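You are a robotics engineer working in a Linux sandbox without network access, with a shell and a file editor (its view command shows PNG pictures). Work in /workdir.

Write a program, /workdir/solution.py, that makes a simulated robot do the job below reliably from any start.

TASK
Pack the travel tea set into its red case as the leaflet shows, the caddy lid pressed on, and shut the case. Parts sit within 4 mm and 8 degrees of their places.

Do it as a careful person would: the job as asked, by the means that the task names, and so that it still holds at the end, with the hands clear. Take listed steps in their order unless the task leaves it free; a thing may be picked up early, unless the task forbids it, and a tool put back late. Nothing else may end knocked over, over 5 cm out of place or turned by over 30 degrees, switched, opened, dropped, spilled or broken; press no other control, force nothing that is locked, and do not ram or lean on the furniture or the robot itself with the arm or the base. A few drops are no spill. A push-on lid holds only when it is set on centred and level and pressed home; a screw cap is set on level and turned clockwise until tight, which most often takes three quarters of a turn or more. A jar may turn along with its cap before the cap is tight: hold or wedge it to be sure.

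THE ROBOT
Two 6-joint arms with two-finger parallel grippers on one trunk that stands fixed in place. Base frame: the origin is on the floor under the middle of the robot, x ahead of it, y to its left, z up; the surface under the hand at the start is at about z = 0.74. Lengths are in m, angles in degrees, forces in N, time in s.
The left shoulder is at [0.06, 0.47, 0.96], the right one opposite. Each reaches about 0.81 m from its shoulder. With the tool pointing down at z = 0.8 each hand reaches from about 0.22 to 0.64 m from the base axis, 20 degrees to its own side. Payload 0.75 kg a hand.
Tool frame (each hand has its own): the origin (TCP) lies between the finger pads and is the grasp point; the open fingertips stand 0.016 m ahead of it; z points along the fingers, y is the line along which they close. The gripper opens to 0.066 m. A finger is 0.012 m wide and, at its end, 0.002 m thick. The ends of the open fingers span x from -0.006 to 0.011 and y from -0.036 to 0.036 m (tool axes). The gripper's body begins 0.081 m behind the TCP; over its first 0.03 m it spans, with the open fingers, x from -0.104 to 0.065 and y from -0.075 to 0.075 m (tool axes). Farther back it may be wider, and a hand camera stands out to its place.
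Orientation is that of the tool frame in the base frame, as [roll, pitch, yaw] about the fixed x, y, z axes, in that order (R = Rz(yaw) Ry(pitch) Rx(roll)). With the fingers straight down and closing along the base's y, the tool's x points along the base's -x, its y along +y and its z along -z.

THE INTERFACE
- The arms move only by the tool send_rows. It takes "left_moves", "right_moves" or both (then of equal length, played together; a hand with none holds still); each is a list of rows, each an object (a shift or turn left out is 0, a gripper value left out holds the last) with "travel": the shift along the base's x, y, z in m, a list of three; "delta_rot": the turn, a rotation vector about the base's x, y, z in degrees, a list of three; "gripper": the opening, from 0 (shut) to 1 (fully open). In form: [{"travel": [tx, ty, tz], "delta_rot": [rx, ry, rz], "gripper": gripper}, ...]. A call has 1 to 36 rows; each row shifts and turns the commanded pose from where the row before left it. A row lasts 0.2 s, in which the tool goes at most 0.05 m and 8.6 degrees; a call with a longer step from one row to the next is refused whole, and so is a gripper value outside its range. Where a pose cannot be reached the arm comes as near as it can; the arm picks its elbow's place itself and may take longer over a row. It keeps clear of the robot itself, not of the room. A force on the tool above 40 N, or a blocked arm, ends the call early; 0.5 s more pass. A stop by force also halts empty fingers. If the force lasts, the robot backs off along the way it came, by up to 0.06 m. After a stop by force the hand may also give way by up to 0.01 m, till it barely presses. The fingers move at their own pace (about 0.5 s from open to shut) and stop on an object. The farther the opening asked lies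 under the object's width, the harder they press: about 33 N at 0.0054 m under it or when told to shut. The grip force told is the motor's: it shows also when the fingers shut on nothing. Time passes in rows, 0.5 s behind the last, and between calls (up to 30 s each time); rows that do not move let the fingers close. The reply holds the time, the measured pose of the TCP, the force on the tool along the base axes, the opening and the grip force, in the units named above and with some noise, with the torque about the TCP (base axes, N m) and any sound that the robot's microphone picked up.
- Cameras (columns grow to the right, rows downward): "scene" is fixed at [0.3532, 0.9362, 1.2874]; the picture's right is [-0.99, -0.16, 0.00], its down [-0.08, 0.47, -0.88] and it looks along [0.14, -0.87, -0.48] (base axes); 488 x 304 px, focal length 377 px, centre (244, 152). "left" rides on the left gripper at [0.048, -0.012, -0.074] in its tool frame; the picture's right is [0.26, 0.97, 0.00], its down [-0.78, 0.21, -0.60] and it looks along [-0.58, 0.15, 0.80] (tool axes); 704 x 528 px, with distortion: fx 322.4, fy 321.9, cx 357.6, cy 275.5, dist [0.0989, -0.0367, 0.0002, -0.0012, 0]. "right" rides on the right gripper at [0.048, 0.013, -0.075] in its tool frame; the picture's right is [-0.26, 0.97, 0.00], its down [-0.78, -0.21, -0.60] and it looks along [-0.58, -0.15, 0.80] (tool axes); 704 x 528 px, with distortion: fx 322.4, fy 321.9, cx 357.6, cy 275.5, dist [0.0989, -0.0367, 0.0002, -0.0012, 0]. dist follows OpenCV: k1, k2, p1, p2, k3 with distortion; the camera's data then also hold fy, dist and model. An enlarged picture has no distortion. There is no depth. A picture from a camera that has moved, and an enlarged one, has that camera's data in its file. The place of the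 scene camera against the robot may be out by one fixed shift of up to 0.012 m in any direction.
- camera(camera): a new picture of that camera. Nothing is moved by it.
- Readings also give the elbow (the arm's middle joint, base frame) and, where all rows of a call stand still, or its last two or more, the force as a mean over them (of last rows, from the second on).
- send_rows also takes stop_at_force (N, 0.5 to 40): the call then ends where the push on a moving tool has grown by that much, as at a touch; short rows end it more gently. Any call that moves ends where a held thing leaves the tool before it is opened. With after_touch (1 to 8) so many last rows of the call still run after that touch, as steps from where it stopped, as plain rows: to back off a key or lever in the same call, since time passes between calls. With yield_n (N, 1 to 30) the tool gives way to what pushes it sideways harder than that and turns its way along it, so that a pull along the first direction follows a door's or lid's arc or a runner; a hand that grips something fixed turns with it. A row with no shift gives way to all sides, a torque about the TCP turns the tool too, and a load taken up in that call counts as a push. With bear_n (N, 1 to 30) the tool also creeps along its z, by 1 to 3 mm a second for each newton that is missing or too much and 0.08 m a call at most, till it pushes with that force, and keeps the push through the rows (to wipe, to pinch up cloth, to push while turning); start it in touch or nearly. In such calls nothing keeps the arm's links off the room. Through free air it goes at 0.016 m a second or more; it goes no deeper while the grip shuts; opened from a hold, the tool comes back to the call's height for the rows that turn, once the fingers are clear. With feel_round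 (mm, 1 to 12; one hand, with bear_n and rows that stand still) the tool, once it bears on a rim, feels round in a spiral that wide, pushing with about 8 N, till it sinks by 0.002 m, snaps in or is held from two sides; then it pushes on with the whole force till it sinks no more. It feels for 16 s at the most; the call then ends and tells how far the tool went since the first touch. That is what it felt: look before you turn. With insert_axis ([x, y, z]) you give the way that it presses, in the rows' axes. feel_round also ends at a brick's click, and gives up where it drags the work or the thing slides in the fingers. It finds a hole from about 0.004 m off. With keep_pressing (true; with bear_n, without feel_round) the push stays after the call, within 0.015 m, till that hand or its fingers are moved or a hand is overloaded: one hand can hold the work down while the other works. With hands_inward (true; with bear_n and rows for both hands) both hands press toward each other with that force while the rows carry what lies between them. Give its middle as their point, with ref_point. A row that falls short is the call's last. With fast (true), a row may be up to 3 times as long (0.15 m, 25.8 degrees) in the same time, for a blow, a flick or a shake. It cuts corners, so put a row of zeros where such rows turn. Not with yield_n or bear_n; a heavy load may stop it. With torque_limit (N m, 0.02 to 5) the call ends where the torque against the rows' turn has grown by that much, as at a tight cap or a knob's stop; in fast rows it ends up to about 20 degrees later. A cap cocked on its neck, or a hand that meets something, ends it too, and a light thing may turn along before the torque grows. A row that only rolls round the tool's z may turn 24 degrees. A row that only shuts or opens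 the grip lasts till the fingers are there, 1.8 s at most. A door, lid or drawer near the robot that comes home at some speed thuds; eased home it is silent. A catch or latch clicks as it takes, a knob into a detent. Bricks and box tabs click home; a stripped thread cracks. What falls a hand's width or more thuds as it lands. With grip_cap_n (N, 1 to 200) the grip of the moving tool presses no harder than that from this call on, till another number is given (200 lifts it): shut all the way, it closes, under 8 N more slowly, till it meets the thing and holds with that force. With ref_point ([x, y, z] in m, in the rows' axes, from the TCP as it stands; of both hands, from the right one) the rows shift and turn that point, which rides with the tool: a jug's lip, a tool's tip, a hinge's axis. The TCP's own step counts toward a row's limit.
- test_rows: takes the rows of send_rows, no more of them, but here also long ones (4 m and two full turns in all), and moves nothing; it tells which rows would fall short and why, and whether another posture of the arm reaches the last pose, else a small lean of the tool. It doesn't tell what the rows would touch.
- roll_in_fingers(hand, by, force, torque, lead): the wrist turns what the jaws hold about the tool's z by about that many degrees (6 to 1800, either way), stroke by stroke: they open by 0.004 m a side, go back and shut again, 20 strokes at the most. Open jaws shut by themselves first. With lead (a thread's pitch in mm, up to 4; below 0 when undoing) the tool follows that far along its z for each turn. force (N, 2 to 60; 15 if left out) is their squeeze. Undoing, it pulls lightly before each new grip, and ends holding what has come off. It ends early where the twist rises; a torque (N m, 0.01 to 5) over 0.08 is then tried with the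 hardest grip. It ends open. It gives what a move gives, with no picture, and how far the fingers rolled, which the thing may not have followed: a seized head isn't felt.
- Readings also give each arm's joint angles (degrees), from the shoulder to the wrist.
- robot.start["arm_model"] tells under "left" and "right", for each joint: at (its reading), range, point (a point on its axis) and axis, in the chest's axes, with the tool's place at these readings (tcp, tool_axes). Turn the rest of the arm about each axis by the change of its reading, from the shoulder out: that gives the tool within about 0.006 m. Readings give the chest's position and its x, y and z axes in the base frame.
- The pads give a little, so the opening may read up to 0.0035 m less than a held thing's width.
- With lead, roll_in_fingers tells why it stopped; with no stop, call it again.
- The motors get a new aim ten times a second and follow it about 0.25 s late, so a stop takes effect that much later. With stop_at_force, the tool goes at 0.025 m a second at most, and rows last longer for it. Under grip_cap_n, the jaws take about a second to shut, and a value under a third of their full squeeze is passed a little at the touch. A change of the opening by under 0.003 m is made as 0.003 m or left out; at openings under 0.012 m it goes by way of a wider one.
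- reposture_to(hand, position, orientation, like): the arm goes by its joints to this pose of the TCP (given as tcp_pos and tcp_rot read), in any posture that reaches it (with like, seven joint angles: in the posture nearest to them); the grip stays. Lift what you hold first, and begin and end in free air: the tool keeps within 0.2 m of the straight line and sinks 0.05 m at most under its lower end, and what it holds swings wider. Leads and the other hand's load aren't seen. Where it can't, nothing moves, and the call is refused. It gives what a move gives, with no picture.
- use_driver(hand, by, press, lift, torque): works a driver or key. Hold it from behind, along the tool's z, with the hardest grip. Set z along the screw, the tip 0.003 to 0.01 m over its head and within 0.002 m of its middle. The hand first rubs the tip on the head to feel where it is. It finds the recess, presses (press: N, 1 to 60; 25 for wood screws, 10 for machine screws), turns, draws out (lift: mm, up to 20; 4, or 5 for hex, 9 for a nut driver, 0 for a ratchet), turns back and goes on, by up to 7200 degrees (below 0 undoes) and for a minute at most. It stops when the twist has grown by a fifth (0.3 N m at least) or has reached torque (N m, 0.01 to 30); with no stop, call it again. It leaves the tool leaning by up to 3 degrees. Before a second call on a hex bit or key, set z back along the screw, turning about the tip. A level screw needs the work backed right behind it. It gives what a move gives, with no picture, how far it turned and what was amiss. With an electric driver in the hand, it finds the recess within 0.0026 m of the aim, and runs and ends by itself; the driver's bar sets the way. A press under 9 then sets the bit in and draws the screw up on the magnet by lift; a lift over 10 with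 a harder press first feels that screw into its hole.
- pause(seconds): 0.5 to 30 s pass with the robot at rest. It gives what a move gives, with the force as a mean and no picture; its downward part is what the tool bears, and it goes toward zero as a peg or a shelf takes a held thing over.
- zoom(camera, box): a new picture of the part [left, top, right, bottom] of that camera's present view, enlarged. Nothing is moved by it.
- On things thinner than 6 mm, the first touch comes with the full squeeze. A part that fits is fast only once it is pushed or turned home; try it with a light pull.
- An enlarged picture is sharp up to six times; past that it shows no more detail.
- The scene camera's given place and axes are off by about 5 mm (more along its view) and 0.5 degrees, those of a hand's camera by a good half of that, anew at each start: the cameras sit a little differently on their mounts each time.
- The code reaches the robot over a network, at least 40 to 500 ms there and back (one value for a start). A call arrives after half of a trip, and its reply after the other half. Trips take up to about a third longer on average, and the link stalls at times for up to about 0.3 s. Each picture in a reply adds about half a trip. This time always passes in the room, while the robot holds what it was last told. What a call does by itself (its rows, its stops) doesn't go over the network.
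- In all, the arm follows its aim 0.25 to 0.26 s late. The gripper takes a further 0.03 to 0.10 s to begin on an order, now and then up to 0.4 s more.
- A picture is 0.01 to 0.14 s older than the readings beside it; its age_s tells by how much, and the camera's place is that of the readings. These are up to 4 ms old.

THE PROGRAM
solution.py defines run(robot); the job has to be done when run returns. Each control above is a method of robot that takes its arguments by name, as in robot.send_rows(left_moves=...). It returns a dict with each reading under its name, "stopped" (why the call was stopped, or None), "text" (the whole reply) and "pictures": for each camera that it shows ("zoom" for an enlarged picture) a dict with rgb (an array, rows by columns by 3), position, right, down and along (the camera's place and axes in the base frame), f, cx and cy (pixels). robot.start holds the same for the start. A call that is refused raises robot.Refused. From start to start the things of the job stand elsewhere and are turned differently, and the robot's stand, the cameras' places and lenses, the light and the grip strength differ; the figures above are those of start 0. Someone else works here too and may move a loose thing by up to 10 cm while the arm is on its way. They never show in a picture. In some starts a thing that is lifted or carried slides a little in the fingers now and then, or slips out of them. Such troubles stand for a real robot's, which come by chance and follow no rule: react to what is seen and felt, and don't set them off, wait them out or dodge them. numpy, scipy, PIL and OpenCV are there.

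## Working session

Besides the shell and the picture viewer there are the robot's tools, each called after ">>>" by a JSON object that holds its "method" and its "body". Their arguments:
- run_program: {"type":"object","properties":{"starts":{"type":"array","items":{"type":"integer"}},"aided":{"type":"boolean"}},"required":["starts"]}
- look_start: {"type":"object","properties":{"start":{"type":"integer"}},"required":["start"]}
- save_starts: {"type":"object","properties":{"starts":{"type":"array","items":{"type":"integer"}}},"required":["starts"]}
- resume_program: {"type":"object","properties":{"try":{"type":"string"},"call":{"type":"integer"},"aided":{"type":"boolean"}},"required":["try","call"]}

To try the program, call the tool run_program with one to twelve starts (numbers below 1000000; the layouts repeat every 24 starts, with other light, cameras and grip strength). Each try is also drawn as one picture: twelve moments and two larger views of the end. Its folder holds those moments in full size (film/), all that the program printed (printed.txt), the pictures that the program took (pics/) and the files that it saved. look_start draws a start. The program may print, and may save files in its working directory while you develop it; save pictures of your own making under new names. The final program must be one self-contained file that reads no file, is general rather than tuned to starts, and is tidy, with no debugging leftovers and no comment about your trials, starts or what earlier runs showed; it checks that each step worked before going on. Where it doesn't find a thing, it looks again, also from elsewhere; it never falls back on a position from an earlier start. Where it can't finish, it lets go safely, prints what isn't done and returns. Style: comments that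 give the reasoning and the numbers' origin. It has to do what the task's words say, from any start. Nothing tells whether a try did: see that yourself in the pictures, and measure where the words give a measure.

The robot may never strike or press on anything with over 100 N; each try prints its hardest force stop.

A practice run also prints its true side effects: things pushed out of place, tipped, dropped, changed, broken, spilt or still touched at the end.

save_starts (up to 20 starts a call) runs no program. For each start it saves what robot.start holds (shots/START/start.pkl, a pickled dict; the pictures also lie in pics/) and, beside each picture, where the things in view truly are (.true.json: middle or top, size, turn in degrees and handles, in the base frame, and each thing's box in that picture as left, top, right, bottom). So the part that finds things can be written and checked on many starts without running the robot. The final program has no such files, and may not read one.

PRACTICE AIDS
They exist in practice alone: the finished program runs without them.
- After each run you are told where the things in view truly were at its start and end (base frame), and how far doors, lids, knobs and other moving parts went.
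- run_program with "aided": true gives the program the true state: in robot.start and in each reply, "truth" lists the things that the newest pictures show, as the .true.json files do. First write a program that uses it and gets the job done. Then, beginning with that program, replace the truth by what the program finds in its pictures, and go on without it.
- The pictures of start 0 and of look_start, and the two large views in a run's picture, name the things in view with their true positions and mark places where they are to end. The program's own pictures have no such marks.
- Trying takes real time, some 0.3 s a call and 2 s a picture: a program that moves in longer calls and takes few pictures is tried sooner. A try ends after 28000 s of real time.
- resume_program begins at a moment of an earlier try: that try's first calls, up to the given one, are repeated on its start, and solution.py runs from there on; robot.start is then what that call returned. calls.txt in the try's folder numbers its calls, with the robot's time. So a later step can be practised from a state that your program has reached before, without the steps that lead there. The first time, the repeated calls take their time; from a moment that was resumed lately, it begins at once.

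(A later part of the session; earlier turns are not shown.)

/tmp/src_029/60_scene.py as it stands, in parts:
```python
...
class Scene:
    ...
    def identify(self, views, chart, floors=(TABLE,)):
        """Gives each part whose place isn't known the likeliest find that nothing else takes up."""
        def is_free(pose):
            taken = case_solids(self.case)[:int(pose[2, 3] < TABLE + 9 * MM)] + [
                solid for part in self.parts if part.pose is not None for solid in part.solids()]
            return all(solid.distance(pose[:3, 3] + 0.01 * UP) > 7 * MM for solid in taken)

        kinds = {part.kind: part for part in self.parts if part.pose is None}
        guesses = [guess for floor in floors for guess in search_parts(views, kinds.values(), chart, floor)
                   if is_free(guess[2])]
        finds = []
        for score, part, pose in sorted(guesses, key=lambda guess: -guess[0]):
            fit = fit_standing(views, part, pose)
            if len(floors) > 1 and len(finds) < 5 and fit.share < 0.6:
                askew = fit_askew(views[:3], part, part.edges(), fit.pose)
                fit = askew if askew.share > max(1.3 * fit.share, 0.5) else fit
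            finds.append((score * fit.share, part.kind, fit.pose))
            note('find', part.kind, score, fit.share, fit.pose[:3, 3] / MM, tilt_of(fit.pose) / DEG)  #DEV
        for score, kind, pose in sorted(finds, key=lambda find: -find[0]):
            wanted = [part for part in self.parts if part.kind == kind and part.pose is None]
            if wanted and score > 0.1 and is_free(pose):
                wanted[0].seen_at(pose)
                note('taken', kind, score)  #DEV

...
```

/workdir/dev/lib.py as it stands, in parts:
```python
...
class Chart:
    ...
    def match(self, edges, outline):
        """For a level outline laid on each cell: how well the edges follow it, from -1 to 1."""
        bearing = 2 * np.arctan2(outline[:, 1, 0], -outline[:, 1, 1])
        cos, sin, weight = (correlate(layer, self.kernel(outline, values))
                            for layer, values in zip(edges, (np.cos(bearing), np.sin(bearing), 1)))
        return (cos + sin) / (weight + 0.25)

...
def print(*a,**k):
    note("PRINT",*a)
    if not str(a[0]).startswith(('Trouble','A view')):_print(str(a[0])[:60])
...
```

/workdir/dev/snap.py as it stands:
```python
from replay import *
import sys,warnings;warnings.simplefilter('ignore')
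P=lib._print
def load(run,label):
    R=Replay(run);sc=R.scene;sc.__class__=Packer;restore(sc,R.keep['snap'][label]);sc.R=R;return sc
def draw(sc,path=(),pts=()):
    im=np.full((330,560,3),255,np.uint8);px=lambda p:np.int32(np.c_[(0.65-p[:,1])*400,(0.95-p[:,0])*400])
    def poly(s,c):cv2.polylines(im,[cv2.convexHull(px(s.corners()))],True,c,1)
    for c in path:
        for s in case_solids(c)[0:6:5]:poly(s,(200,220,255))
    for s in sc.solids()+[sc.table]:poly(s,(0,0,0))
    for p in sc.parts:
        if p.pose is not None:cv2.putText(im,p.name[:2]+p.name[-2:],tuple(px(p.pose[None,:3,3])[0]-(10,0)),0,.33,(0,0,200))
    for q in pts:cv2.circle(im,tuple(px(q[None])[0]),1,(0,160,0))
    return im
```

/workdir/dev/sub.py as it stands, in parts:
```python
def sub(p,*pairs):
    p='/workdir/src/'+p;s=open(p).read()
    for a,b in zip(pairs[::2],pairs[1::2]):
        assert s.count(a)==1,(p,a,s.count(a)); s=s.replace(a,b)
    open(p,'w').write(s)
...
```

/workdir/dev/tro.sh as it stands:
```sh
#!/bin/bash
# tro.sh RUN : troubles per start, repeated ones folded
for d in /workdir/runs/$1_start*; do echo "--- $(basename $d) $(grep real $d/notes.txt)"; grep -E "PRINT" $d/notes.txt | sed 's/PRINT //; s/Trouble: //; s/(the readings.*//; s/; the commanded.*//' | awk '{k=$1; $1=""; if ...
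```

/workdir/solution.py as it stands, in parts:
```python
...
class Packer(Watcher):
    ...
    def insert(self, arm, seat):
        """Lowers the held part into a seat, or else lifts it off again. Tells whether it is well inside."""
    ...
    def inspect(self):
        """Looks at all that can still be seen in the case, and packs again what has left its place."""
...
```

```bash
cd /workdir && cat > dev/t91.py <<'E'
# taken finds: score, share
import re,sys,glob,collections
R=collections.defaultdict(list)
for r in sys.argv[1:]:
  for f in sorted(glob.glob(f'/workdir/runs/{r}_start*/notes.txt')):
    finds=[]
    for l in open(f):
        m=re.match(r'\[(\d+)\] find (.*?) (-?\d\.\d\d) (\d\.\d\d) (\[.*\]) (\S+)',l)
        if m: finds.append((int(m[1]),m[2],float(m[3]),float(m[4]),m[5]))
        m=re.match(r'\[(\d+)\] taken (.*?) (\d\.\d\d)',l)
        if m:
            c=min((x for x in finds if x[0]==int(m[1]) and x[1]==m[2]),key=lambda x:abs(x[2]*x[3]-float(m[3])))
            R[m[2]].append((c[3],c[2],f[14:17]+'_'+f.split('start')[1].split('/')[0],c[0]))
for k,v in R.items(): print(k,len(v),' '.join('%.2f/%.2f(%s@%d)'%x for x in sorted(v)[:7]))
E
python3 dev/t91.py 029 030 031 032; cat dev/t81.py
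```

```text
caddy lid 25 0.29/0.44(031_46@344) 0.36/0.36(031_28@354) 0.69/0.52(031_28@76) 0.69/0.53(029_28@76) 0.73/0.62(031_42@443) 0.78/0.23(031_28@249) 0.80/0.71(030_47@76)
basket 24 0.68/0.59(030_41@83) 0.73/0.70(030_40@77) 0.73/0.76(030_43@76) 0.74/0.73(031_28@76) 0.75/0.72(029_28@76) 0.76/0.60(030_26@76) 0.77/0.70(030_42@76)
jug 26 0.32/0.34(030_35@424) 0.53/0.31(030_35@572) 0.61/0.71(030_47@76) 0.62/0.69(030_41@83) 0.63/0.65(030_40@77) 0.63/0.70(031_42@76) 0.64/0.69(030_43@76)
stopper 21 0.70/0.68(030_43@76) 0.79/0.62(032_36@77) 0.79/0.65(030_35@76) 0.79/0.65(032_35@76) 0.80/0.69(031_42@76) 0.80/0.69(031_46@77) 0.81/0.64(030_44@76)
strainer 20 0.53/0.72(031_46@77) 0.54/0.49(030_41@83) 0.54/0.57(030_42@76) 0.54/0.59(031_42@76) 0.55/0.73(030_46@77) 0.56/0.57(030_32@76) 0.57/0.62(030_47@76)
cup 85 0.46/0.63(031_28@76) 0.48/0.63(029_28@76) 0.51/0.65(029_28@76) 0.51/0.65(031_28@76) 0.52/0.64(030_43@76) 0.52/0.66(030_26@76) 0.52/0.69(030_43@76)
caddy 23 0.25/0.46(031_28@424) 0.51/0.61(030_40@77) 0.52/0.58(030_41@83) 0.54/0.63(030_43@76) 0.55/0.58(030_36@77) 0.55/0.71(029_28@76) 0.56/0.58(032_36@77)
scoop 22 0.55/0.66(030_26@76) 0.56/0.58(031_46@77) 0.57/0.57(030_46@77) 0.57/0.66(030_47@76) 0.60/0.63(031_42@76) 0.60/0.66(030_41@83) 0.61/0.59(030_32@76)
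teapot 27 0.37/0.42(030_36@494) 0.54/0.20(030_36@336) 0.58/0.63(029_24@76) 0.60/0.54(030_40@77) 0.60/0.56(031_28@76) 0.60/0.57(029_28@76) 0.61/0.50(030_44@76)
tongs 23 0.61/0.44(030_26@76) 0.62/0.59(030_44@76) 0.63/0.51(030_36@77) 0.63/0.51(031_36@77) 0.64/0.37(029_28@76) 0.64/0.37(031_28@76) 0.65/0.43(029_24@76)
teapot lid 20 0.66/0.38(029_28@76) 0.66/0.44(030_44@76) 0.66/0.44(030_46@77) 0.67/0.38(031_28@76) 0.67/0.44(031_46@77) 0.70/0.40(030_32@76) 0.71/0.34(029_24@76)
# t81.py RUN a b name : truth of a thing at every call, with opening and force
import pickle,sys,numpy as np
st,L,K=pickle.load(open(f'/workdir/runs/{sys.argv[1]}/log.pkl','rb'))
for i in range(int(sys.argv[2])-1,int(sys.argv[3])):
    n,k,o=L[i]
    s='left' if 'left_moves' in k else 'right'
    for t in o.get('truth',[]):
        if t['name'].endswith(sys.argv[4]) and n=='send_rows':
            print(i+1,s[0],t['centre'],t.get('yaw'),t.get('tilt'),o[s+'_opening'],o[s+'_finger_force'],o[s+'_force'],np.round(1000*np.sum([r['travel'] for r in k[s+'_moves']],0),1))
```

```bash
cd /workdir && python3 - <<'E'
import sys;sys.path.insert(0,'dev')
from sub import *
import inspect;print(inspect.getsource(sub))
sub('60_scene.py',"""            finds.append((score * fit.share, part.kind, fit.pose))
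""","""            if fit.share > 0.4:             # the wood's grain alone bears out about a third of any outline
                finds.append((score * fit.share, part.kind, fit.pose))
""")
E
python3 dev/build.py; grep -n "fit.share > 0.4:" solution.py
```

```text
def sub(p,*pairs):
    p='/workdir/src/'+p;s=open(p).read()
    for a,b in zip(pairs[::2],pairs[1::2]):
        assert s.count(a)==1,(p,a,s.count(a)); s=s.replace(a,b)
    open(p,'w').write(s)

2523 lines
1380:            if fit.share > 0.4:             # the wood's grain alone bears out about a third of any outline
```

>>> {"method": "run_program", "body": {"starts": [48,49,50,51,52,53,54,55,56,57,58,59], "aided": true}}

```text
start 48: the program ran to its end; ended at 1328 s after 953 calls; force stops 8, the hardest at 50 N; side effects: tea plug is still touched; picture: runs/033_start48/film.png
truly, at the start (base frame, m): tea case middle [0.438, -0.104, 0.756], turned -96.0 degrees; clay teapot middle [0.518, -0.385, 0.769], turned 83.0 degrees; infuser basket middle [0.633, 0.264, 0.762], turned -30.0 degrees; porcelain jug middle [0.423, 0.277, 0.774], turned -10.0 degrees; brass strainer middle [0.537, -0.533, 0.752], turned -65.0 degrees; small tea caddy middle [0.355, 0.192, 0.77], turned 179.0 degrees; caddy stopper middle [0.554, 0.441, 0.75], turned -139.0 degrees; small tea cup middle [0.529, 0.155, 0.758], turned -111.0 degrees; small tea cup middle [0.538, 0.291, 0.758], turned -4.0 degrees; small tea cup middle [0.403, -0.448, 0.758], turned 43.0 degrees; small tea cup middle [0.362, -0.351, 0.758], turned 74.0 degrees; bamboo tongs middle [0.412, 0.387, 0.748], turned -5.0 degrees; caddy lid middle [0.336, -0.537, 0.756], turned 107.0 degrees; tea case lid middle [0.631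, -0.123, 0.874], turned to 102.0 degrees (shut 0.0, open 102.0)
truly, at the end (base frame, m): tea case middle [0.415, -0.069, 0.756], turned -89.0 degrees; clay teapot middle [0.464, 0.03, 0.783], turned -88.0 degrees; infuser basket middle [0.472, 0.031, 0.798], turned -72.0 degrees; teapot lid middle [0.472, 0.032, 0.826], turned 46.0 degrees; porcelain jug middle [0.468, -0.061, 0.787], turned -89.0 degrees; brass strainer middle [0.474, -0.061, 0.818], turned -4.0 degrees; small tea caddy middle [0.496, -0.313, 0.77], turned 76.0 degrees; caddy stopper middle [0.496, -0.313, 0.804], turned 78.0 degrees; small tea cup middle [0.529, 0.155, 0.758], turned -111.0 degrees; small tea cup middle [0.538, 0.291, 0.758], turned -4.0 degrees; small tea cup middle [0.403, -0.448, 0.758], turned 43.0 degrees; small tea cup middle [0.362, -0.351, 0.758], turned 74.0 degrees; bamboo tongs middle [0.41, -0.011, 0.771], turned -90.0 degrees; bamboo scoop middle [0.41, -0.16, 0.771], turned 91.0 degrees; caddy lid middle [0.336, -0.537, 0.756], turned 107.0 degrees; tea case lid middle [0.608, -0.066, 0.874], turned to 102.0 degrees (shut 0.0, open 102.0)
truly, parts that move: tea case lid turns from 0 (shut) to 102 (open) degrees: 102 at the start, 102 to 102 on the way, 102 at the end
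Not done, as no way on was found. The case is not shut. Not 
The right hand stays where it is:

start 49: the program ran to its end; ended at 1395 s after 940 calls; force stops 0; side effects: none; picture: runs/033_start49/film.png
truly, at the start (base frame, m): tea case middle [0.489, -0.226, 0.756], turned -86.0 degrees; clay teapot middle [0.329, -0.45, 0.769], turned -64.0 degrees; infuser basket middle [0.62, -0.006, 0.762], turned 65.0 degrees; porcelain jug middle [0.483, 0.105, 0.774], turned 81.0 degrees; brass strainer middle [0.463, -0.445, 0.752], turned -99.0 degrees; small tea caddy middle [0.451, 0.212, 0.77], turned -26.0 degrees; caddy stopper middle [0.632, 0.122, 0.75], turned -132.0 degrees; small tea cup middle [0.524, 0.012, 0.758], turned 169.0 degrees; small tea cup middle [0.341, 0.219, 0.758], turned 120.0 degrees; small tea cup middle [0.687, -0.476, 0.758], turned 120.0 degrees; small tea cup middle [0.498, -0.636, 0.758], turned -1.0 degrees; bamboo tongs middle [0.566, 0.241, 0.748], turned -103.0 degrees; bamboo scoop middle [0.593, -0.458, 0.748], turned -134.0 degrees; caddy lid middle [0.364, -0.585, 0.756], turned 14.0 degrees; tea case lid middle [0.682, -0.213, 0.874], turned to 102.0 degrees (shut 0.0, open 102.0)
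truly, at the end (base frame, m): tea case middle [0.461, -0.212, 0.756], turned -80.0 degrees; clay teapot middle [0.494, -0.106, 0.783], turned -81.0 degrees; teapot lid middle [0.5, -0.106, 0.826], turned -40.0 degrees; porcelain jug middle [0.512, -0.198, 0.787], turned -80.0 degrees; brass strainer middle [0.516, -0.196, 0.818], turned -51.0 degrees; small tea caddy middle [0.532, -0.285, 0.784], turned -80.0 degrees; small tea cup middle [0.379, -0.117, 0.772], turned 48.0 degrees; small tea cup middle [0.416, -0.328, 0.772], turned 68.0 degrees; bamboo tongs middle [0.448, -0.154, 0.771], turned -80.0 degrees; bamboo scoop middle [0.472, -0.302, 0.771], turned -81.0 degrees; caddy lid middle [0.532, -0.285, 0.818], turned 125.0 degrees; tea case lid middle [0.459, -0.212, 0.829], turned to -0.0 degrees (shut 0.0, open 102.0)
truly, parts that move: tea case lid turns from 0 (shut) to 102 (open) degrees: 102 at the start, -0 to 102 on the way, -0 at the end
The tea set is packed and the case is shut.

start 50: the program ran to its end; ended at 1225 s after 893 calls; force stops 0; side effects: none; picture: runs/033_start50/film.png
truly, at the start (base frame, m): tea case middle [0.499, 0.003, 0.756], turned -86.0 degrees; clay teapot middle [0.389, -0.323, 0.769], turned 177.0 degrees; infuser basket middle [0.61, 0.214, 0.762], turned -5.0 degrees; teapot lid middle [0.377, -0.505, 0.752], turned -14.0 degrees; porcelain jug middle [0.334, 0.23, 0.774], turned -93.0 degrees; brass strainer middle [0.535, -0.277, 0.752], turned -8.0 degrees; small tea caddy middle [0.421, 0.275, 0.77], turned -134.0 degrees; caddy stopper middle [0.595, 0.461, 0.75], turned 58.0 degrees; small tea cup middle [0.611, 0.308, 0.758], turned 39.0 degrees; small tea cup middle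 [0.529, 0.306, 0.758], turned 7.0 degrees; small tea cup middle [0.645, -0.236, 0.758], turned -156.0 degrees; small tea cup middle [0.476, -0.372, 0.758], turned 43.0 degrees; bamboo tongs middle [0.42, 0.399, 0.748], turned 14.0 degrees; bamboo scoop middle [0.623, -0.378, 0.748], turned -74.0 degrees; caddy lid middle [0.421, -0.234, 0.756], turned 149.0 degrees; tea case lid middle [0.692, 0.015, 0.874], turned to 102.0 degrees (shut 0.0, open 102.0)
truly, at the end (base frame, m): tea case middle [0.398, -0.018, 0.756], turned -90.0 degrees; clay teapot middle [0.45, 0.079, 0.783], turned -91.0 degrees; infuser basket middle [0.456, 0.08, 0.798], turned -15.0 degrees; teapot lid middle [0.456, 0.081, 0.826], turned -7.0 degrees; porcelain jug middle [0.45, -0.012, 0.787], turned -90.0 degrees; brass strainer middle [0.455, -0.011, 0.818], turned 18.0 degrees; small tea caddy middle [0.455, -0.103, 0.784], turned -111.0 degrees; small tea cup middle [0.334, 0.091, 0.772], turned -1.0 degrees; small tea cup middle [0.334, 0.018, 0.772], turned -33.0 degrees; small tea cup middle [0.332, -0.125, 0.772], turned 72.0 degrees; bamboo tongs middle [0.395, 0.041, 0.771], turned -90.0 degrees; bamboo scoop middle [0.393, -0.109, 0.771], turned 90.0 degrees; caddy lid middle [0.455, -0.103, 0.818], turned 148.0 degrees
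truly, parts that move: tea case lid turns from 0 (shut) to 102 (open) degrees: 102 at the start, -0 to 102 on the way, -0 at the end
The tea set is packed and the case is shut.

start 51: the program ran to its end; ended at 1056 s after 760 calls; force stops 0; side effects: none; picture: runs/033_start51/film.png
truly, at the start (base frame, m): tea case middle [0.418, -0.01, 0.756], turned -83.0 degrees; clay teapot middle [0.318, -0.262, 0.769], turned 133.0 degrees; infuser basket middle [0.519, 0.233, 0.762], turned 35.0 degrees; teapot lid middle [0.43, -0.478, 0.752], turned -77.0 degrees; porcelain jug middle [0.287, 0.306, 0.774], turned -58.0 degrees; brass strainer middle [0.413, -0.287, 0.752], turned 9.0 degrees; small tea caddy middle [0.338, 0.21, 0.77], turned 151.0 degrees; caddy stopper middle [0.503, 0.495, 0.75], turned 53.0 degrees; small tea cup middle [0.381, 0.295, 0.758], turned -63.0 degrees; small tea cup middle [0.383, 0.444, 0.758], turned 40.0 degrees; small tea cup middle [0.547, -0.24, 0.758], turned 8.0 degrees; small tea cup middle [0.298, -0.41, 0.758], turned 46.0 degrees; bamboo tongs middle [0.585, 0.484, 0.748], turned 91.0 degrees; bamboo scoop middle [0.7, -0.268, 0.748], turned 127.0 degrees; caddy lid middle [0.486, -0.399, 0.756], turned -22.0 degrees; tea case lid middle [0.61, 0.012, 0.874], turned to 102.0 degrees (shut 0.0, open 102.0)
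truly, at the end (base frame, m): tea case middle [0.422, -0.015, 0.756], turned -84.0 degrees; clay teapot middle [0.462, 0.088, 0.783], turned -84.0 degrees; infuser basket middle [0.468, 0.089, 0.798], turned 13.0 degrees; teapot lid middle [0.468, 0.09, 0.826], turned 40.0 degrees; porcelain jug middle [0.475, -0.003, 0.787], turned -85.0 degrees; brass strainer middle [0.48, -0.002, 0.818], turned 79.0 degrees; small tea caddy middle [0.489, -0.093, 0.784], turned 93.0 degrees; small tea cup middle [0.355, 0.015, 0.772], turned -87.0 degrees; small tea cup middle [0.347, 0.085, 0.772], turned -17.0 degrees; small tea cup middle [0.362, -0.058, 0.772], turned 44.0 degrees; bamboo tongs middle [0.411, 0.043, 0.771], turned -84.0 degrees; bamboo scoop middle [0.43, -0.105, 0.771], turned -84.0 degrees; caddy lid middle [0.489, -0.093, 0.818], turned 4.0 degrees
truly, parts that move: tea case lid turns from 0 (shut) to 102 (open) degrees: 102 at the start, -0 to 102 on the way, -0 at the end
The tea set is packed and the case is shut.

start 52: the program ran to its end; ended at 1130 s after 824 calls; force stops 0; side effects: none; picture: runs/033_start52/film.png
truly, at the start (base frame, m): tea case middle [0.41, -0.06, 0.756], turned -90.0 degrees; clay teapot middle [0.435, -0.472, 0.769], turned -164.0 degrees; infuser basket middle [0.527, 0.176, 0.762], turned 121.0 degrees; teapot lid middle [0.581, -0.265, 0.752], turned 152.0 degrees; porcelain jug middle [0.263, 0.16, 0.774], turned 84.0 degrees; brass strainer middle [0.341, -0.269, 0.752], turned 79.0 degrees; small tea caddy middle [0.346, 0.151, 0.77], turned 91.0 degrees; caddy stopper middle [0.44, 0.141, 0.75], turned 148.0 degrees; small tea cup middle [0.315, 0.362, 0.758], turned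 -157.0 degrees; small tea cup middle [0.36, 0.246, 0.758], turned 20.0 degrees; small tea cup middle [0.423, -0.309, 0.758], turned -15.0 degrees; small tea cup middle [0.325, -0.462, 0.758], turned 95.0 degrees; bamboo tongs middle [0.448, 0.31, 0.748], turned -102.0 degrees; bamboo scoop middle [0.552, -0.426, 0.748], turned 40.0 degrees; caddy lid middle [0.292, -0.383, 0.756], turned -122.0 degrees; tea case lid middle [0.603, -0.06, 0.874], turned to 102.0 degrees (shut 0.0, open 102.0)
truly, at the end (base frame, m): tea case middle [0.4, -0.058, 0.756], turned -91.0 degrees; clay teapot middle [0.453, 0.04, 0.783], turned -90.0 degrees; infuser basket middle [0.461, 0.041, 0.798], turned 105.0 degrees; teapot lid middle [0.461, 0.041, 0.826], turned 140.0 degrees; porcelain jug middle [0.453, -0.052, 0.787], turned -79.0 degrees; brass strainer middle [0.458, -0.051, 0.818], turned 108.0 degrees; small tea caddy middle [0.456, -0.142, 0.784], turned 21.0 degrees; small tea cup middle [0.337, 0.052, 0.772], turned 162.0 degrees; small tea cup middle [0.337, -0.021, 0.772], turned 0.0 degrees; small tea cup middle [0.335, -0.093, 0.772], turned 21.0 degrees; bamboo tongs middle [0.397, 0.001, 0.771], turned -91.0 degrees; bamboo scoop middle [0.397, -0.149, 0.771], turned 89.0 degrees; caddy lid middle [0.456, -0.142, 0.818], turned -93.0 degrees; tea case lid middle [0.398, -0.058, 0.829], turned to -0.0 degrees (shut 0.0, open 102.0)
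truly, parts that move: tea case lid turns from 0 (shut) to 102 (open) degrees: 102 at the start, -0 to 102 on the way, -0 at the end
The tea set is packed and the case is shut.

start 53: the program ran to its end; ended at 1261 s after 896 calls; force stops 1, the hardest at 40 N; side effects: none; picture: runs/033_start53/film.png
truly, at the start (base frame, m): tea case middle [0.512, -0.039, 0.756], turned -86.0 degrees; clay teapot middle [0.283, -0.167, 0.769], turned -20.0 degrees; infuser basket middle [0.472, 0.274, 0.762], turned 38.0 degrees; teapot lid middle [0.331, -0.475, 0.752], turned 174.0 degrees; porcelain jug middle [0.368, 0.248, 0.774], turned 167.0 degrees; brass strainer middle [0.552, -0.479, 0.752], turned -153.0 degrees; small tea caddy middle [0.281, 0.232, 0.77], turned -31.0 degrees; caddy stopper middle [0.442, 0.46, 0.75], turned -5.0 degrees; small tea cup middle [0.569, 0.481, 0.758], turned -65.0 degrees; small tea cup middle [0.339, 0.105, 0.758], turned 164.0 degrees; small tea cup middle [0.697, -0.209, 0.758], turned -165.0 degrees; small tea cup middle [0.395, -0.328, 0.758], turned -99.0 degrees; bamboo tongs middle [0.477, 0.374, 0.748], turned 5.0 degrees; bamboo scoop middle [0.298, -0.294, 0.748], turned -67.0 degrees; caddy lid middle [0.512, -0.289, 0.756], turned 6.0 degrees
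truly, at the end (base frame, m): tea case middle [0.375, 0.003, 0.756], turned -81.0 degrees; clay teapot middle [0.411, 0.108, 0.783], turned -83.0 degrees; infuser basket middle [0.418, 0.109, 0.798], turned 17.0 degrees; teapot lid middle [0.419, 0.11, 0.826], turned -57.0 degrees; porcelain jug middle [0.427, 0.016, 0.787], turned -81.0 degrees; brass strainer middle [0.433, 0.017, 0.818], turned -99.0 degrees; small tea caddy middle [0.445, -0.072, 0.784], turned 21.0 degrees; small tea cup middle [0.297, 0.1, 0.772], turned -125.0 degrees; small tea cup middle [0.307, 0.028, 0.772], turned 167.0 degrees; small tea cup middle [0.328, -0.113, 0.772], turned -72.0 degrees; bamboo tongs middle [0.363, 0.06, 0.771], turned -81.0 degrees; bamboo scoop middle [0.387, -0.087, 0.771], turned 99.0 degrees; caddy lid middle [0.445, -0.072, 0.818], turned 28.0 degrees
truly, parts that move: tea case lid turns from 0 (shut) to 102 (open) degrees: 102 at the start, -0 to 102 on the way, -0 at the end
The tea set is packed and the case is shut.

start 54: the program ran to its end; ended at 2115 s after 857 calls; force stops 0; side effects: tea jug broken; picture: runs/033_start54/film.png
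truly, at the start (base frame, m): tea case middle [0.463, -0.005, 0.756], turned -88.0 degrees; clay teapot middle [0.321, -0.262, 0.769], turned -26.0 degrees; infuser basket middle [0.587, 0.215, 0.762], turned 69.0 degrees; teapot lid middle [0.4, -0.428, 0.752], turned -125.0 degrees; porcelain jug middle [0.325, 0.301, 0.774], turned -171.0 degrees; brass strainer middle [0.49, -0.259, 0.752], turned -82.0 degrees; small tea caddy middle [0.334, 0.205, 0.77], turned -80.0 degrees; caddy stopper middle [0.347, 0.391, 0.75], turned 150.0 degrees; small tea cup middle [0.473, 0.215, 0.758], turned -114.0 degrees; small tea cup middle [0.447, 0.298, 0.758], turned 59.0 degrees; small tea cup middle [0.53, -0.337, 0.758], turned -167.0 degrees; small tea cup middle [0.307, -0.372, 0.758], turned 149.0 degrees; bamboo tongs middle [0.606, 0.288, 0.748], turned 175.0 degrees; bamboo scoop middle [0.73, -0.309, 0.748], turned 71.0 degrees; caddy lid middle [0.627, -0.241, 0.756], turned 72.0 degrees; tea case lid middle [0.656, 0.003, 0.874], turned to 102.0 degrees (shut 0.0, open 102.0)
truly, at the end (base frame, m): tea case middle [0.459, -0.003, 0.756], turned -88.0 degrees; clay teapot middle [0.507, 0.097, 0.783], turned -90.0 degrees; infuser basket middle [0.514, 0.097, 0.798], turned 52.0 degrees; teapot lid middle [0.515, 0.097, 0.826], turned 120.0 degrees; brass strainer middle [0.49, -0.259, 0.752], turned -82.0 degrees; small tea caddy middle [0.336, 0.194, 0.77], turned -72.0 degrees; caddy stopper middle [0.347, 0.391, 0.75], turned 150.0 degrees; small tea cup middle [0.473, 0.215, 0.758], turned -114.0 degrees; small tea cup middle [0.447, 0.298, 0.758], turned 59.0 degrees; small tea cup middle [0.53, -0.337, 0.758], turned -167.0 degrees; small tea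 cup middle [0.307, -0.372, 0.758], turned 149.0 degrees; bamboo tongs middle [0.454, 0.056, 0.771], turned -88.0 degrees; bamboo scoop middle [0.46, -0.092, 0.771], turned 92.0 degrees; caddy lid middle [0.627, -0.241, 0.756], turned 72.0 degrees
truly, parts that move: tea case lid turns from 0 (shut) to 102 (open) degrees: 102 at the start, 102 to 102 on the way, 102 at the end
Not done, as no way on was found. The case is not shut. Not

start 55: the program ran to its end; ended at 1168 s after 849 calls; force stops 0; side effects: none; picture: runs/033_start55/film.png
truly, at the start (base frame, m): tea case middle [0.476, -0.021, 0.756], turned -95.0 degrees; clay teapot middle [0.369, -0.31, 0.769], turned 157.0 degrees; infuser basket middle [0.444, 0.328, 0.762], turned 101.0 degrees; teapot lid middle [0.428, -0.547, 0.752], turned 20.0 degrees; porcelain jug middle [0.403, 0.214, 0.774], turned -110.0 degrees; brass strainer middle [0.578, -0.436, 0.752], turned -165.0 degrees; small tea caddy middle [0.305, 0.113, 0.77], turned 75.0 degrees; caddy stopper middle [0.519, 0.387, 0.75], turned 104.0 degrees; small tea cup middle [0.533, 0.198, 0.758], turned -10.0 degrees; small tea cup middle [0.326, 0.443, 0.758], turned 175.0 degrees; small tea cup middle [0.618, -0.234, 0.758], turned 98.0 degrees; small tea cup middle [0.526, -0.279, 0.758], turned 73.0 degrees; bamboo tongs middle [0.626, 0.309, 0.748], turned -139.0 degrees; bamboo scoop middle [0.372, -0.419, 0.748], turned -92.0 degrees; caddy lid middle [0.721, -0.285, 0.756], turned -178.0 degrees; tea case lid middle [0.669, -0.037, 0.874], turned to 102.0 degrees (shut 0.0, open 102.0)
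truly, at the end (base frame, m): tea case middle [0.467, -0.019, 0.756], turned -94.0 degrees; clay teapot middle [0.526, 0.076, 0.783], turned -95.0 degrees; infuser basket middle [0.534, 0.076, 0.798], turned 108.0 degrees; teapot lid middle [0.535, 0.076, 0.826], turned 173.0 degrees; porcelain jug middle [0.52, -0.017, 0.787], turned -95.0 degrees; brass strainer middle [0.524, -0.018, 0.818], turned -154.0 degrees; small tea caddy middle [0.518, -0.107, 0.784], turned 46.0 degrees; small tea cup middle [0.405, 0.021, 0.772], turned -31.0 degrees; small tea cup middle [0.41, 0.094, 0.772], turned 141.0 degrees; small tea cup middle [0.394, -0.122, 0.772], turned 92.0 degrees; bamboo tongs middle [0.469, 0.039, 0.771], turned -94.0 degrees; bamboo scoop middle [0.457, -0.109, 0.771], turned -94.0 degrees; caddy lid middle [0.518, -0.107, 0.818], turned -123.0 degrees
truly, parts that move: tea case lid turns from 0 (shut) to 102 (open) degrees: 102 at the start, -0 to 102 on the way, -0 at the end
The tea set is packed and the case is shut.

start 56: the program ran to its end; ended at 1640 s after 957 calls; force stops 0; side effects: none; picture: runs/033_start56/film.png
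truly, at the start (base frame, m): tea case middle [0.448, -0.129, 0.756], turned -74.0 degrees; clay teapot middle [0.372, -0.426, 0.769], turned 101.0 degrees; infuser basket middle [0.583, 0.288, 0.762], turned -93.0 degrees; teapot lid middle [0.526, -0.374, 0.752], turned 102.0 degrees; porcelain jug middle [0.4, 0.344, 0.774], turned -114.0 degrees; brass strainer middle [0.737, -0.519, 0.752], turned 21.0 degrees; small tea caddy middle [0.352, 0.136, 0.77], turned 108.0 degrees; caddy stopper middle [0.369, 0.247, 0.75], turned 78.0 degrees; small tea cup middle [0.446, 0.147, 0.758], turned 155.0 degrees; small tea cup middle [0.607, 0.385, 0.758], turned 22.0 degrees; small tea cup middle [0.529, -0.51, 0.758], turned 19.0 degrees; small tea cup middle [0.526, -0.592, 0.758], turned -4.0 degrees; bamboo tongs middle [0.595, 0.151, 0.748], turned 72.0 degrees; bamboo scoop middle [0.752, -0.302, 0.748], turned 80.0 degrees; caddy lid middle [0.345, -0.519, 0.756], turned -165.0 degrees; tea case lid middle [0.634, -0.076, 0.874], turned to 102.0 degrees (shut 0.0, open 102.0)
truly, at the end (base frame, m): tea case middle [0.443, -0.127, 0.756], turned -75.0 degrees; clay teapot middle [0.468, -0.019, 0.783], turned -77.0 degrees; infuser basket middle [0.474, -0.017, 0.798], turned -131.0 degrees; teapot lid middle [0.474, -0.017, 0.826], turned 131.0 degrees; porcelain jug middle [0.492, -0.108, 0.787], turned -75.0 degrees; brass strainer middle [0.497, -0.105, 0.818], turned 88.0 degrees; small tea caddy middle [0.521, -0.192, 0.784], turned 107.0 degrees; small tea cup middle [0.371, -0.108, 0.772], turned 170.0 degrees; small tea cup middle [0.354, -0.038, 0.772], turned -30.0 degrees; small tea cup middle [0.389, -0.177, 0.772], turned 62.0 degrees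; small tea cup middle [0.408, -0.247, 0.772], turned 41.0 degrees; bamboo tongs middle [0.425, -0.072, 0.771], turned -75.0 degrees; bamboo scoop middle [0.464, -0.216, 0.771], turned 105.0 degrees; caddy lid middle [0.521, -0.192, 0.818], turned 158.0 degrees; tea case lid middle [0.441, -0.128, 0.829], turned to -0.0 degrees (shut 0.0, open 102.0)
truly, parts that move: tea case lid turns from 0 (shut) to 102 (open) degrees: 102 at the start, -0 to 102 on the way, -0 at the end
The tea set is packed and the case is shut.

start 57: the program ran to its end; ended at 1113 s after 848 calls; force stops 0; side effects: none; picture: runs/033_start57/film.png
truly, at the start (base frame, m): tea case middle [0.428, -0.062, 0.756], turned -88.0 degrees; clay teapot middle [0.314, -0.326, 0.769], turned -32.0 degrees; infuser basket middle [0.535, 0.142, 0.762], turned -2.0 degrees; teapot lid middle [0.346, -0.591, 0.752], turned -105.0 degrees; porcelain jug middle [0.298, 0.36, 0.774], turned -100.0 degrees; brass strainer middle [0.408, -0.297, 0.752], turned -7.0 degrees; small tea caddy middle [0.384, 0.251, 0.77], turned 32.0 degrees; caddy stopper middle [0.302, 0.241, 0.75], turned -9.0 degrees; small tea cup middle [0.422, 0.164, 0.758], turned 3.0 degrees; small tea cup middle [0.478, 0.386, 0.758], turned 0.0 degrees; small tea cup middle [0.575, -0.306, 0.758], turned 99.0 degrees; small tea cup middle [0.306, -0.454, 0.758], turned -121.0 degrees; bamboo tongs middle [0.579, 0.291, 0.748], turned 77.0 degrees; caddy lid middle [0.512, -0.43, 0.756], turned 108.0 degrees; tea case lid middle [0.622, -0.056, 0.874], turned to 102.0 degrees (shut 0.0, open 102.0)
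truly, at the end (base frame, m): tea case middle [0.421, -0.063, 0.756], turned -89.0 degrees; clay teapot middle [0.471, 0.036, 0.783], turned -90.0 degrees; infuser basket middle [0.477, 0.036, 0.798], turned 54.0 degrees; teapot lid middle [0.477, 0.035, 0.826], turned 43.0 degrees; porcelain jug middle [0.473, -0.056, 0.787], turned -89.0 degrees; brass strainer middle [0.479, -0.056, 0.818], turned -26.0 degrees; small tea caddy middle [0.48, -0.147, 0.784], turned -54.0 degrees; small tea cup middle [0.356, -0.029, 0.772], turned -18.0 degrees; small tea cup middle [0.354, 0.044, 0.772], turned -48.0 degrees; small tea cup middle [0.358, -0.101, 0.772], turned 122.0 degrees; small tea cup middle [0.358, -0.173, 0.772], turned -81.0 degrees; bamboo tongs middle [0.416, -0.005, 0.771], turned -89.0 degrees; bamboo scoop middle [0.42, -0.155, 0.771], turned 91.0 degrees; caddy lid middle [0.48, -0.147, 0.818], turned 140.0 degrees; tea case lid middle [0.418, -0.064, 0.829], turned to -0.0 degrees (shut 0.0, open 102.0)
truly, parts that move: tea case lid turns from 0 (shut) to 102 (open) degrees: 102 at the start, -0 to 102 on the way, -0 at the end
The tea set is packed and the case is shut.

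start 58: the program ran to its end; ended at 1332 s after 836 calls; force stops 0; side effects: none; picture: runs/033_start58/film.png
truly, at the start (base frame, m): tea case middle [0.46, -0.11, 0.756], turned -90.0 degrees; clay teapot middle [0.334, -0.614, 0.769], turned 100.0 degrees; infuser basket middle [0.476, 0.128, 0.762], turned -157.0 degrees; teapot lid middle [0.342, -0.36, 0.752], turned 107.0 degrees; porcelain jug middle [0.359, 0.3, 0.774], turned 6.0 degrees; brass strainer middle [0.674, -0.421, 0.752], turned -5.0 degrees; small tea caddy middle [0.383, 0.114, 0.77], turned -179.0 degrees; caddy stopper middle [0.42, 0.21, 0.75], turned 178.0 degrees; small tea cup middle [0.62, 0.103, 0.758], turned -116.0 degrees; small tea cup middle [0.492, 0.304, 0.758], turned -101.0 degrees; small tea cup middle [0.471, -0.346, 0.758], turned -72.0 degrees; small tea cup middle [0.361, -0.497, 0.758], turned -67.0 degrees; bamboo tongs middle [0.635, 0.297, 0.748], turned 117.0 degrees; bamboo scoop middle [0.449, -0.522, 0.748], turned -50.0 degrees; caddy lid middle [0.562, -0.463, 0.756], turned 53.0 degrees; tea case lid middle [0.653, -0.11, 0.874], turned to 102.0 degrees (shut 0.0, open 102.0)
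truly, at the end (base frame, m): tea case middle [0.454, -0.107, 0.756], turned -91.0 degrees; clay teapot middle [0.506, -0.009, 0.783], turned -90.0 degrees; infuser basket middle [0.514, -0.008, 0.798], turned -148.0 degrees; teapot lid middle [0.513, -0.008, 0.826], turned 71.0 degrees; porcelain jug middle [0.508, -0.101, 0.787], turned -90.0 degrees; brass strainer middle [0.513, -0.1, 0.818], turned 30.0 degrees; small tea caddy middle [0.512, -0.191, 0.784], turned -165.0 degrees; small tea cup middle [0.39, -0.07, 0.772], turned -149.0 degrees; small tea cup middle [0.391, 0.003, 0.772], turned -135.0 degrees; small tea cup middle [0.39, -0.142, 0.772], turned -44.0 degrees; bamboo tongs middle [0.452, -0.049, 0.771], turned -91.0 degrees; bamboo scoop middle [0.449, -0.198, 0.771], turned 90.0 degrees; caddy lid middle [0.512, -0.191, 0.818], turned 83.0 degrees; tea case lid middle [0.452, -0.107, 0.829], turned to -0.0 degrees (shut 0.0, open 102.0)
truly, parts that move: tea case lid turns from 0 (shut) to 102 (open) degrees: 102 at the start, -0 to 102 on the way, -0 at the end
The tea set is packed and the case is shut.

start 59: the program ran to its end; ended at 1143 s after 809 calls; force stops 0; side effects: none; picture: runs/033_start59/film.png
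truly, at the start (base frame, m): tea case middle [0.388, -0.052, 0.756], turned -89.0 degrees; clay teapot middle [0.376, -0.281, 0.769], turned -57.0 degrees; infuser basket middle [0.435, 0.394, 0.762], turned -95.0 degrees; teapot lid middle [0.673, -0.367, 0.752], turned -179.0 degrees; porcelain jug middle [0.32, 0.269, 0.774], turned -89.0 degrees; brass strainer middle [0.391, -0.445, 0.752], turned 7.0 degrees; small tea caddy middle [0.543, 0.313, 0.77], turned -87.0 degrees; caddy stopper middle [0.425, 0.269, 0.75], turned -141.0 degrees; small tea cup middle [0.469, 0.169, 0.758], turned 78.0 degrees; small tea cup middle [0.336, 0.166, 0.758], turned -37.0 degrees; small tea cup middle [0.281, -0.413, 0.758], turned 62.0 degrees; small tea cup middle [0.469, -0.259, 0.758], turned 4.0 degrees; bamboo tongs middle [0.587, 0.14, 0.748], turned 153.0 degrees; bamboo scoop middle [0.546, -0.35, 0.748], turned 34.0 degrees; caddy lid middle [0.337, -0.53, 0.756], turned 90.0 degrees; tea case lid middle [0.581, -0.049, 0.874], turned to 102.0 degrees (shut 0.0, open 102.0)
truly, at the end (base frame, m): tea case middle [0.376, -0.052, 0.756], turned -90.0 degrees; clay teapot middle [0.426, 0.047, 0.783], turned -90.0 degrees; infuser basket middle [0.434, 0.047, 0.798], turned -130.0 degrees; teapot lid middle [0.435, 0.047, 0.826], turned -128.0 degrees; porcelain jug middle [0.428, -0.046, 0.787], turned -89.0 degrees; brass strainer middle [0.434, -0.046, 0.818], turned 50.0 degrees; small tea caddy middle [0.435, -0.136, 0.784], turned 174.0 degrees; small tea cup middle [0.311, 0.055, 0.772], turned 29.0 degrees; small tea cup middle [0.311, -0.016, 0.772], turned -47.0 degrees; small tea cup middle [0.313, -0.161, 0.772], turned 93.0 degrees; small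 tea cup middle [0.313, -0.089, 0.772], turned 59.0 degrees; bamboo tongs middle [0.372, 0.007, 0.771], turned -90.0 degrees; bamboo scoop middle [0.374, -0.142, 0.771], turned 91.0 degrees; caddy lid middle [0.435, -0.136, 0.818], turned 151.0 degrees; tea case lid middle [0.373, -0.052, 0.829], turned to -0.0 degrees (shut 0.0, open 102.0)
truly, parts that move: tea case lid turns from 0 (shut) to 102 (open) degrees: 102 at the start, -0 to 102 on the way, -0 at the end
The tea set is packed and the case is shut.
```

```bash
cd /workdir; cp -r src /tmp/src_033; python3 dev/fin.py 033; bash dev/tro.sh 033; cat dev/n.sh
```

```text
033_48 10 parts; worst caddy lid 413.7 mm, teapot 1 deg calls 953 takes 14 troubles 9
033_49 14 parts; worst tongs 2.2 mm, teapot 1 deg calls 940 snap click takes 20 troubles 1
033_50 14 parts; worst stopper 2.7 mm, teapot 1 deg calls 893 snap click takes 16 troubles 0
033_51 14 parts; worst scoop 3.0 mm, jug 1 deg calls 760 snap click takes 15 troubles 0
033_52 14 parts; worst scoop 3.2 mm, jug 12 deg calls 824 snap click takes 17 troubles 2
033_53 14 parts; worst cup 1 2.6 mm, teapot 2 deg calls 896 snap click takes 17 troubles 1
033_54 10 parts; worst jug 61329.6 mm, jug 58 deg calls 857 takes 10 troubles 8
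033_55 14 parts; worst teapot lid 3.8 mm, teapot 1 deg calls 849 snap click takes 17 troubles 1
033_56 14 parts; worst scoop 2.2 mm, teapot 2 deg calls 957 snap click takes 20 troubles 2
033_57 14 parts; worst scoop 2.7 mm, teapot 1 deg calls 848 snap click takes 18 troubles 2
033_58 14 parts; worst stopper 3.5 mm, teapot 1 deg calls 836 snap click takes 18 troubles 1
033_59 14 parts; worst scoop 2.4 mm, jug 1 deg calls 809 snap click takes 16 troubles 0
--- 033_start48 [953] real 2219.23 cpu 170.72 
[283]  the tongs does not go into its seat x1
[450]  the basket is not where it was x1
[917]  the right arm: stopped in row 1 (right hand): the force on the tool passed its limit at 40 N x1
[922]  the right arm: stopped in row 23 (right hand): the force on the tool passed its limit at 40 N x1
[927]  the right arm: stopped in row 24 (right hand): the force on the tool passed its limit at 40 N x1
[932]  the right arm: stopped in row 23 (right hand): the force on the tool passed its limit at 40 N x1
[937]  the right arm: stopped in row 23 (right hand): the force on the tool passed its limit at 50 N x1
[942]  the right arm: stopped in row 28 (right hand): the force on the tool passed its limit at 40 N x1
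[947]  the right arm: stopped in row 31 (right hand): the force on the tool passed its limit at 40 N x1
[947]  Not done, as no way on was found. The case is not shut. Not packed: stopper, caddy lid, cup 1, cup 2, cup 3, cup 
[952]  The right hand stays where it is: the right arm: stopped in row 5 (right hand): the force on the tool passed its 
--- 033_start49 [940] real 1991.21 cpu 143.15 
[159]  the tongs is not where it was x1
[938]  The tea set is packed and the case is shut. x1
--- 033_start50 [893] real 1926.22 cpu 124.01 
[891]  The tea set is packed and the case is shut. x1
--- 033_start51 [760] real 1559.67 cpu 111.11 
[758]  The tea set is packed and the case is shut. x1
--- 033_start52 [824] real 1708.20 cpu 104.10 
[259]  the teapot lid is not where it was x1
[389]  the right arm: stopped in row 1 (right hand): the held thing left the tool x1
[822]  The tea set is packed and the case is shut. x1
--- 033_start53 [896] real 1887.02 cpu 117.43 
[275]  the right arm: stopped in row 5 (right hand): the held thing left the tool x1
[894]  The tea set is packed and the case is shut. x1
--- 033_start54 [857] real 2901.89 cpu 896.84 
[147]  the left arm: fell short x1
[455]  the left arm: stopped in row 6 (left hand): the held thing left the tool x1
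[527]  the jug is nowhere to be seen x1
[560]  the jug is not where it was x1
[633]  the jug is nowhere to be seen x1
[710]  the jug is not where it was x1
[781]  the jug is nowhere to be seen x2
[853]  Not done, as no way on was found. The case is not shut. Not packed: jug, strainer, caddy, stopper, caddy lid, cup
--- 033_start55 [849] real 1831.84 cpu 124.33 
[306]  the teapot lid is not where it was x1
[847]  The tea set is packed and the case is shut. x1
--- 033_start56 [957] real 2334.66 cpu 199.46 
[448]  the right arm: stopped in row 5 (right hand): the held thing left the tool x1
[576]  the stopper is not where it was x1
[955]  The tea set is packed and the case is shut. x1
--- 033_start57 [848] real 1754.61 cpu 119.95 
[91]  the left arm: stopped in row 18 (left hand): the held thing left the tool x1
[268]  the right arm: stopped in row 5 (right hand): the held thing left the tool x1
[846]  The tea set is packed and the case is shut. x1
--- 033_start58 [836] real 1912.37 cpu 112.88 
[154]  the scoop is not where it was x1
[834]  The tea set is packed and the case is shut. x1
--- 033_start59 [809] real 1737.10 cpu 108.22 
[807]  The tea set is packed and the case is shut. x1
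#!/bin/bash
# n.sh RUN a b [pattern] : notes between calls a and b
awk -v a=$2 -v b=$3 '{k=substr($1,2)+0; if(k>=a&&k<=b)print}' /workdir/runs/$1/notes.txt | grep -E "${4:-.}" | grep -v "find \|  slid" | sed 's/  */ /g' | cut -c1-${5:-150}
```

```bash
cd /workdir && echo 52; bash dev/n.sh 033_start52 375 440 . 130; bash dev/n.sh 033_start52 740 824 "jug|teapot|inspect" 130; echo 54;  bash dev/n.sh 033_start54 425 470 . 130; python3 dev/t81.py 033_start54 448 460 jug
```

```text
52
[380] low 7 -0.2,-0.8,4.8 0.1,-0.4,4.6 0.1,-0.2,4.6 -0.0,0.1,2.5 -0.1,0.1,2.3 0.6,0.8,2.5 -0.3,-0.2,-0.7 
[389] STOPPED stopped in row 1 (right hand): the held thing left the tool; the commanded pose is now the measured one 
[389] PRINT Trouble: the right arm: stopped in row 1 (right hand): the held thing left the tool; the commanded pose is now the mea
[393] see case 176/176 [-0.6,-0.9,0.4,-0.,-0.,-0.] 
[399] see strainer 168/331 [0.4,3.4,0.,-0.,-0.,0.1] 
[399] see strainer 262/316 [2.5,7.3,4.8,11.3,-4.1,-1.8] 
[399] ===== pack strainer' t 591.00 
[399] plan strainer right cost=0.09 direct=0.09 grip=[0.,10.,0.] via=None
[401] see strainer 40/114 [0.5,3.4,-0.,-0.,-0.,-2.2] 
[401] see strainer 106/112 [2.3,7.2,4.6,10.3,-3.4,-1.7] 
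[407] low 15 0.4,0.5,0.6 -0.6,0.8,18.4 0.4,2.1,17.6 -0.2,1.5,13.1 0.4,2.0,7.7 -0.2,0.8,2.7 -0.0,-1.0,-1.3 
[409] see strainer 35/110 [2.1,11.2,0.,-0.,-0.,-2.] 
[409] see strainer 103/108 [2.4,7.2,4.8,10.2,-3.3,-1.7] 
[410] opening 56.30 width 58.00 
[412] see held 89/92 [0.3,0.2,-1.1,1.5,0.2,-0.3] 
[414] see held 88/92 [0.,-0.,0.,0.,0.1,-0.] 
[414] see case 39/39 [0.1,0.2,-0.2,-0.,0.,0.] 
[414] see jug 63/104 [-0.7,-1.,0.,-0.,-0.,0.6] 
[419] low 5 -0.5,0.3,6.3 -0.1,0.7,6.5 0.2,0.5,4.2 0.8,0.9,3.8 -0.5,-0.3,-0.1 
[425] low 7 -0.5,-0.3,5.4 -0.1,0.2,5.4 -0.1,-0.0,3.8 0.2,0.3,3.7 0.3,0.5,2.5 0.6,0.7,2.2 -0.1,0.1,0.3 
[440] low 16 1.4,0.7,0.7 1.9,1.1,0.6 1.8,1.0,0.5 1.8,0.9,0.5 1.7,0.9,0.5 1.6,0.7,0.5 1.5,0.6,0.6 
[777] ===== inspect t 1046.60 
[783] see teapot lid 236/345 [1.2,1.8,0.,-0.,-0.,10.] 
54
[432] low 9 -1.2,0.2,2.7 -0.6,0.7,3.3 -0.5,0.4,0.8 0.1,0.4,1.4 0.5,0.7,0.8 0.8,0.7,0.8 0.3,-0.1,-2.1 
[435] low 4 0.3,-0.1,1.9 0.4,-0.2,1.4 0.5,-0.1,0.6 0.9,0.3,0.2 
[440] see case 22/22 [0.4,-0.1,-0.2,0.,-0.,0.1] 
[440] see teapot lid 78/92 [1.6,-0.2,0.,0.,0.,-90.] 
[440] ===== pack jug t 678.20 
[440] plan jug left cost=0.63 direct=0.63 grip=[52.5,25.,0.] via=None
[443] see jug 161/181 [0.,0.4,-0.3,0.,-0.1,0.3] 
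[443] see caddy 104/165 [-0.2,-1.6,-0.9,0.,-0.,-0.] 
[443] see cup 2 46/46 [0.5,-0.8,0.6,-0.,-0.,-0.] 
[449] low 6 -0.0,0.2,25.0 1.5,-0.2,21.5 3.2,-1.5,15.7 2.3,-0.9,8.8 1.7,-0.3,2.4 -0.0,0.2,0.1 
[451] see jug 138/165 [-0.3,-0.2,0.1,-0.,0.,-0.] 
[452] opening 54.70 width 56.00 
[454] see held 137/150 [-1.,0.5,-0.,0.8,-0.,-0.] 
[455] STOPPED stopped in row 6 (left hand): the held thing left the tool; the commanded pose is now the measured one 
[455] SOUND heard: crash 
[455] PRINT Trouble: the left arm: stopped in row 6 (left hand): the held thing left the tool; the commanded pose is now the measu
[459] see case 245/245 [-0.4,-0.,0.3,-0.,0.,-0.1] 
[465] toppled jug 120 0.23 [239.25,216.58,739.78] -20.78 
448 l [0.325, 0.301, 0.774] -171.0 0 0.066 0.0 [1.7, -1.2, 5.1] [-1.   0.5 -6.6]
449 l [0.325, 0.301, 0.774] -171.0 0 0.066 0.1 [1.6, -0.3, 5.5] [-1.   0.2 -2.2]
450 l [0.325, 0.301, 0.774] -171.0 0 0.066 0.0 [0.6, 0.5, -1.4] [ 4.1 -1.2  4.8]
452 l [0.326, 0.301, 0.774] -171.0 0 0.0547 23.5 [-0.3, -0.7, -0.3] [0. 0. 0.]
453 l [0.326, 0.301, 0.795] -171.0 0 0.0547 23.6 [-0.8, 0.8, -4.0] [-0.  -1.  22.3]
455 l [1.102, 8.273, -59.98] -105.0 55 0.0459 0.1 [-2.5, 0.7, -0.2] [ 117.1 -228.    95.4]
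456 l [1.102, 8.273, -59.98] -105.0 55 0.0459 0.1 [-4.5, 1.3, -4.4] [ 1.8 -0.6  3.6]
457 l [1.102, 8.273, -59.98] -105.0 55 0.0459 0.0 [-1.8, 0.8, -3.1] [-0.7  0.1 51.1]
458 l [1.102, 8.273, -59.98] -105.0 55 0.066 0.0 [-2.3, 3.6, -2.3] [  50.9 -227.4  129.4]
460 l [1.102, 8.273, -59.98] -105.0 55 0.066 0.1 [-1.9, 0.6, -2.2] [  40.3  218.8 -137. ]
```

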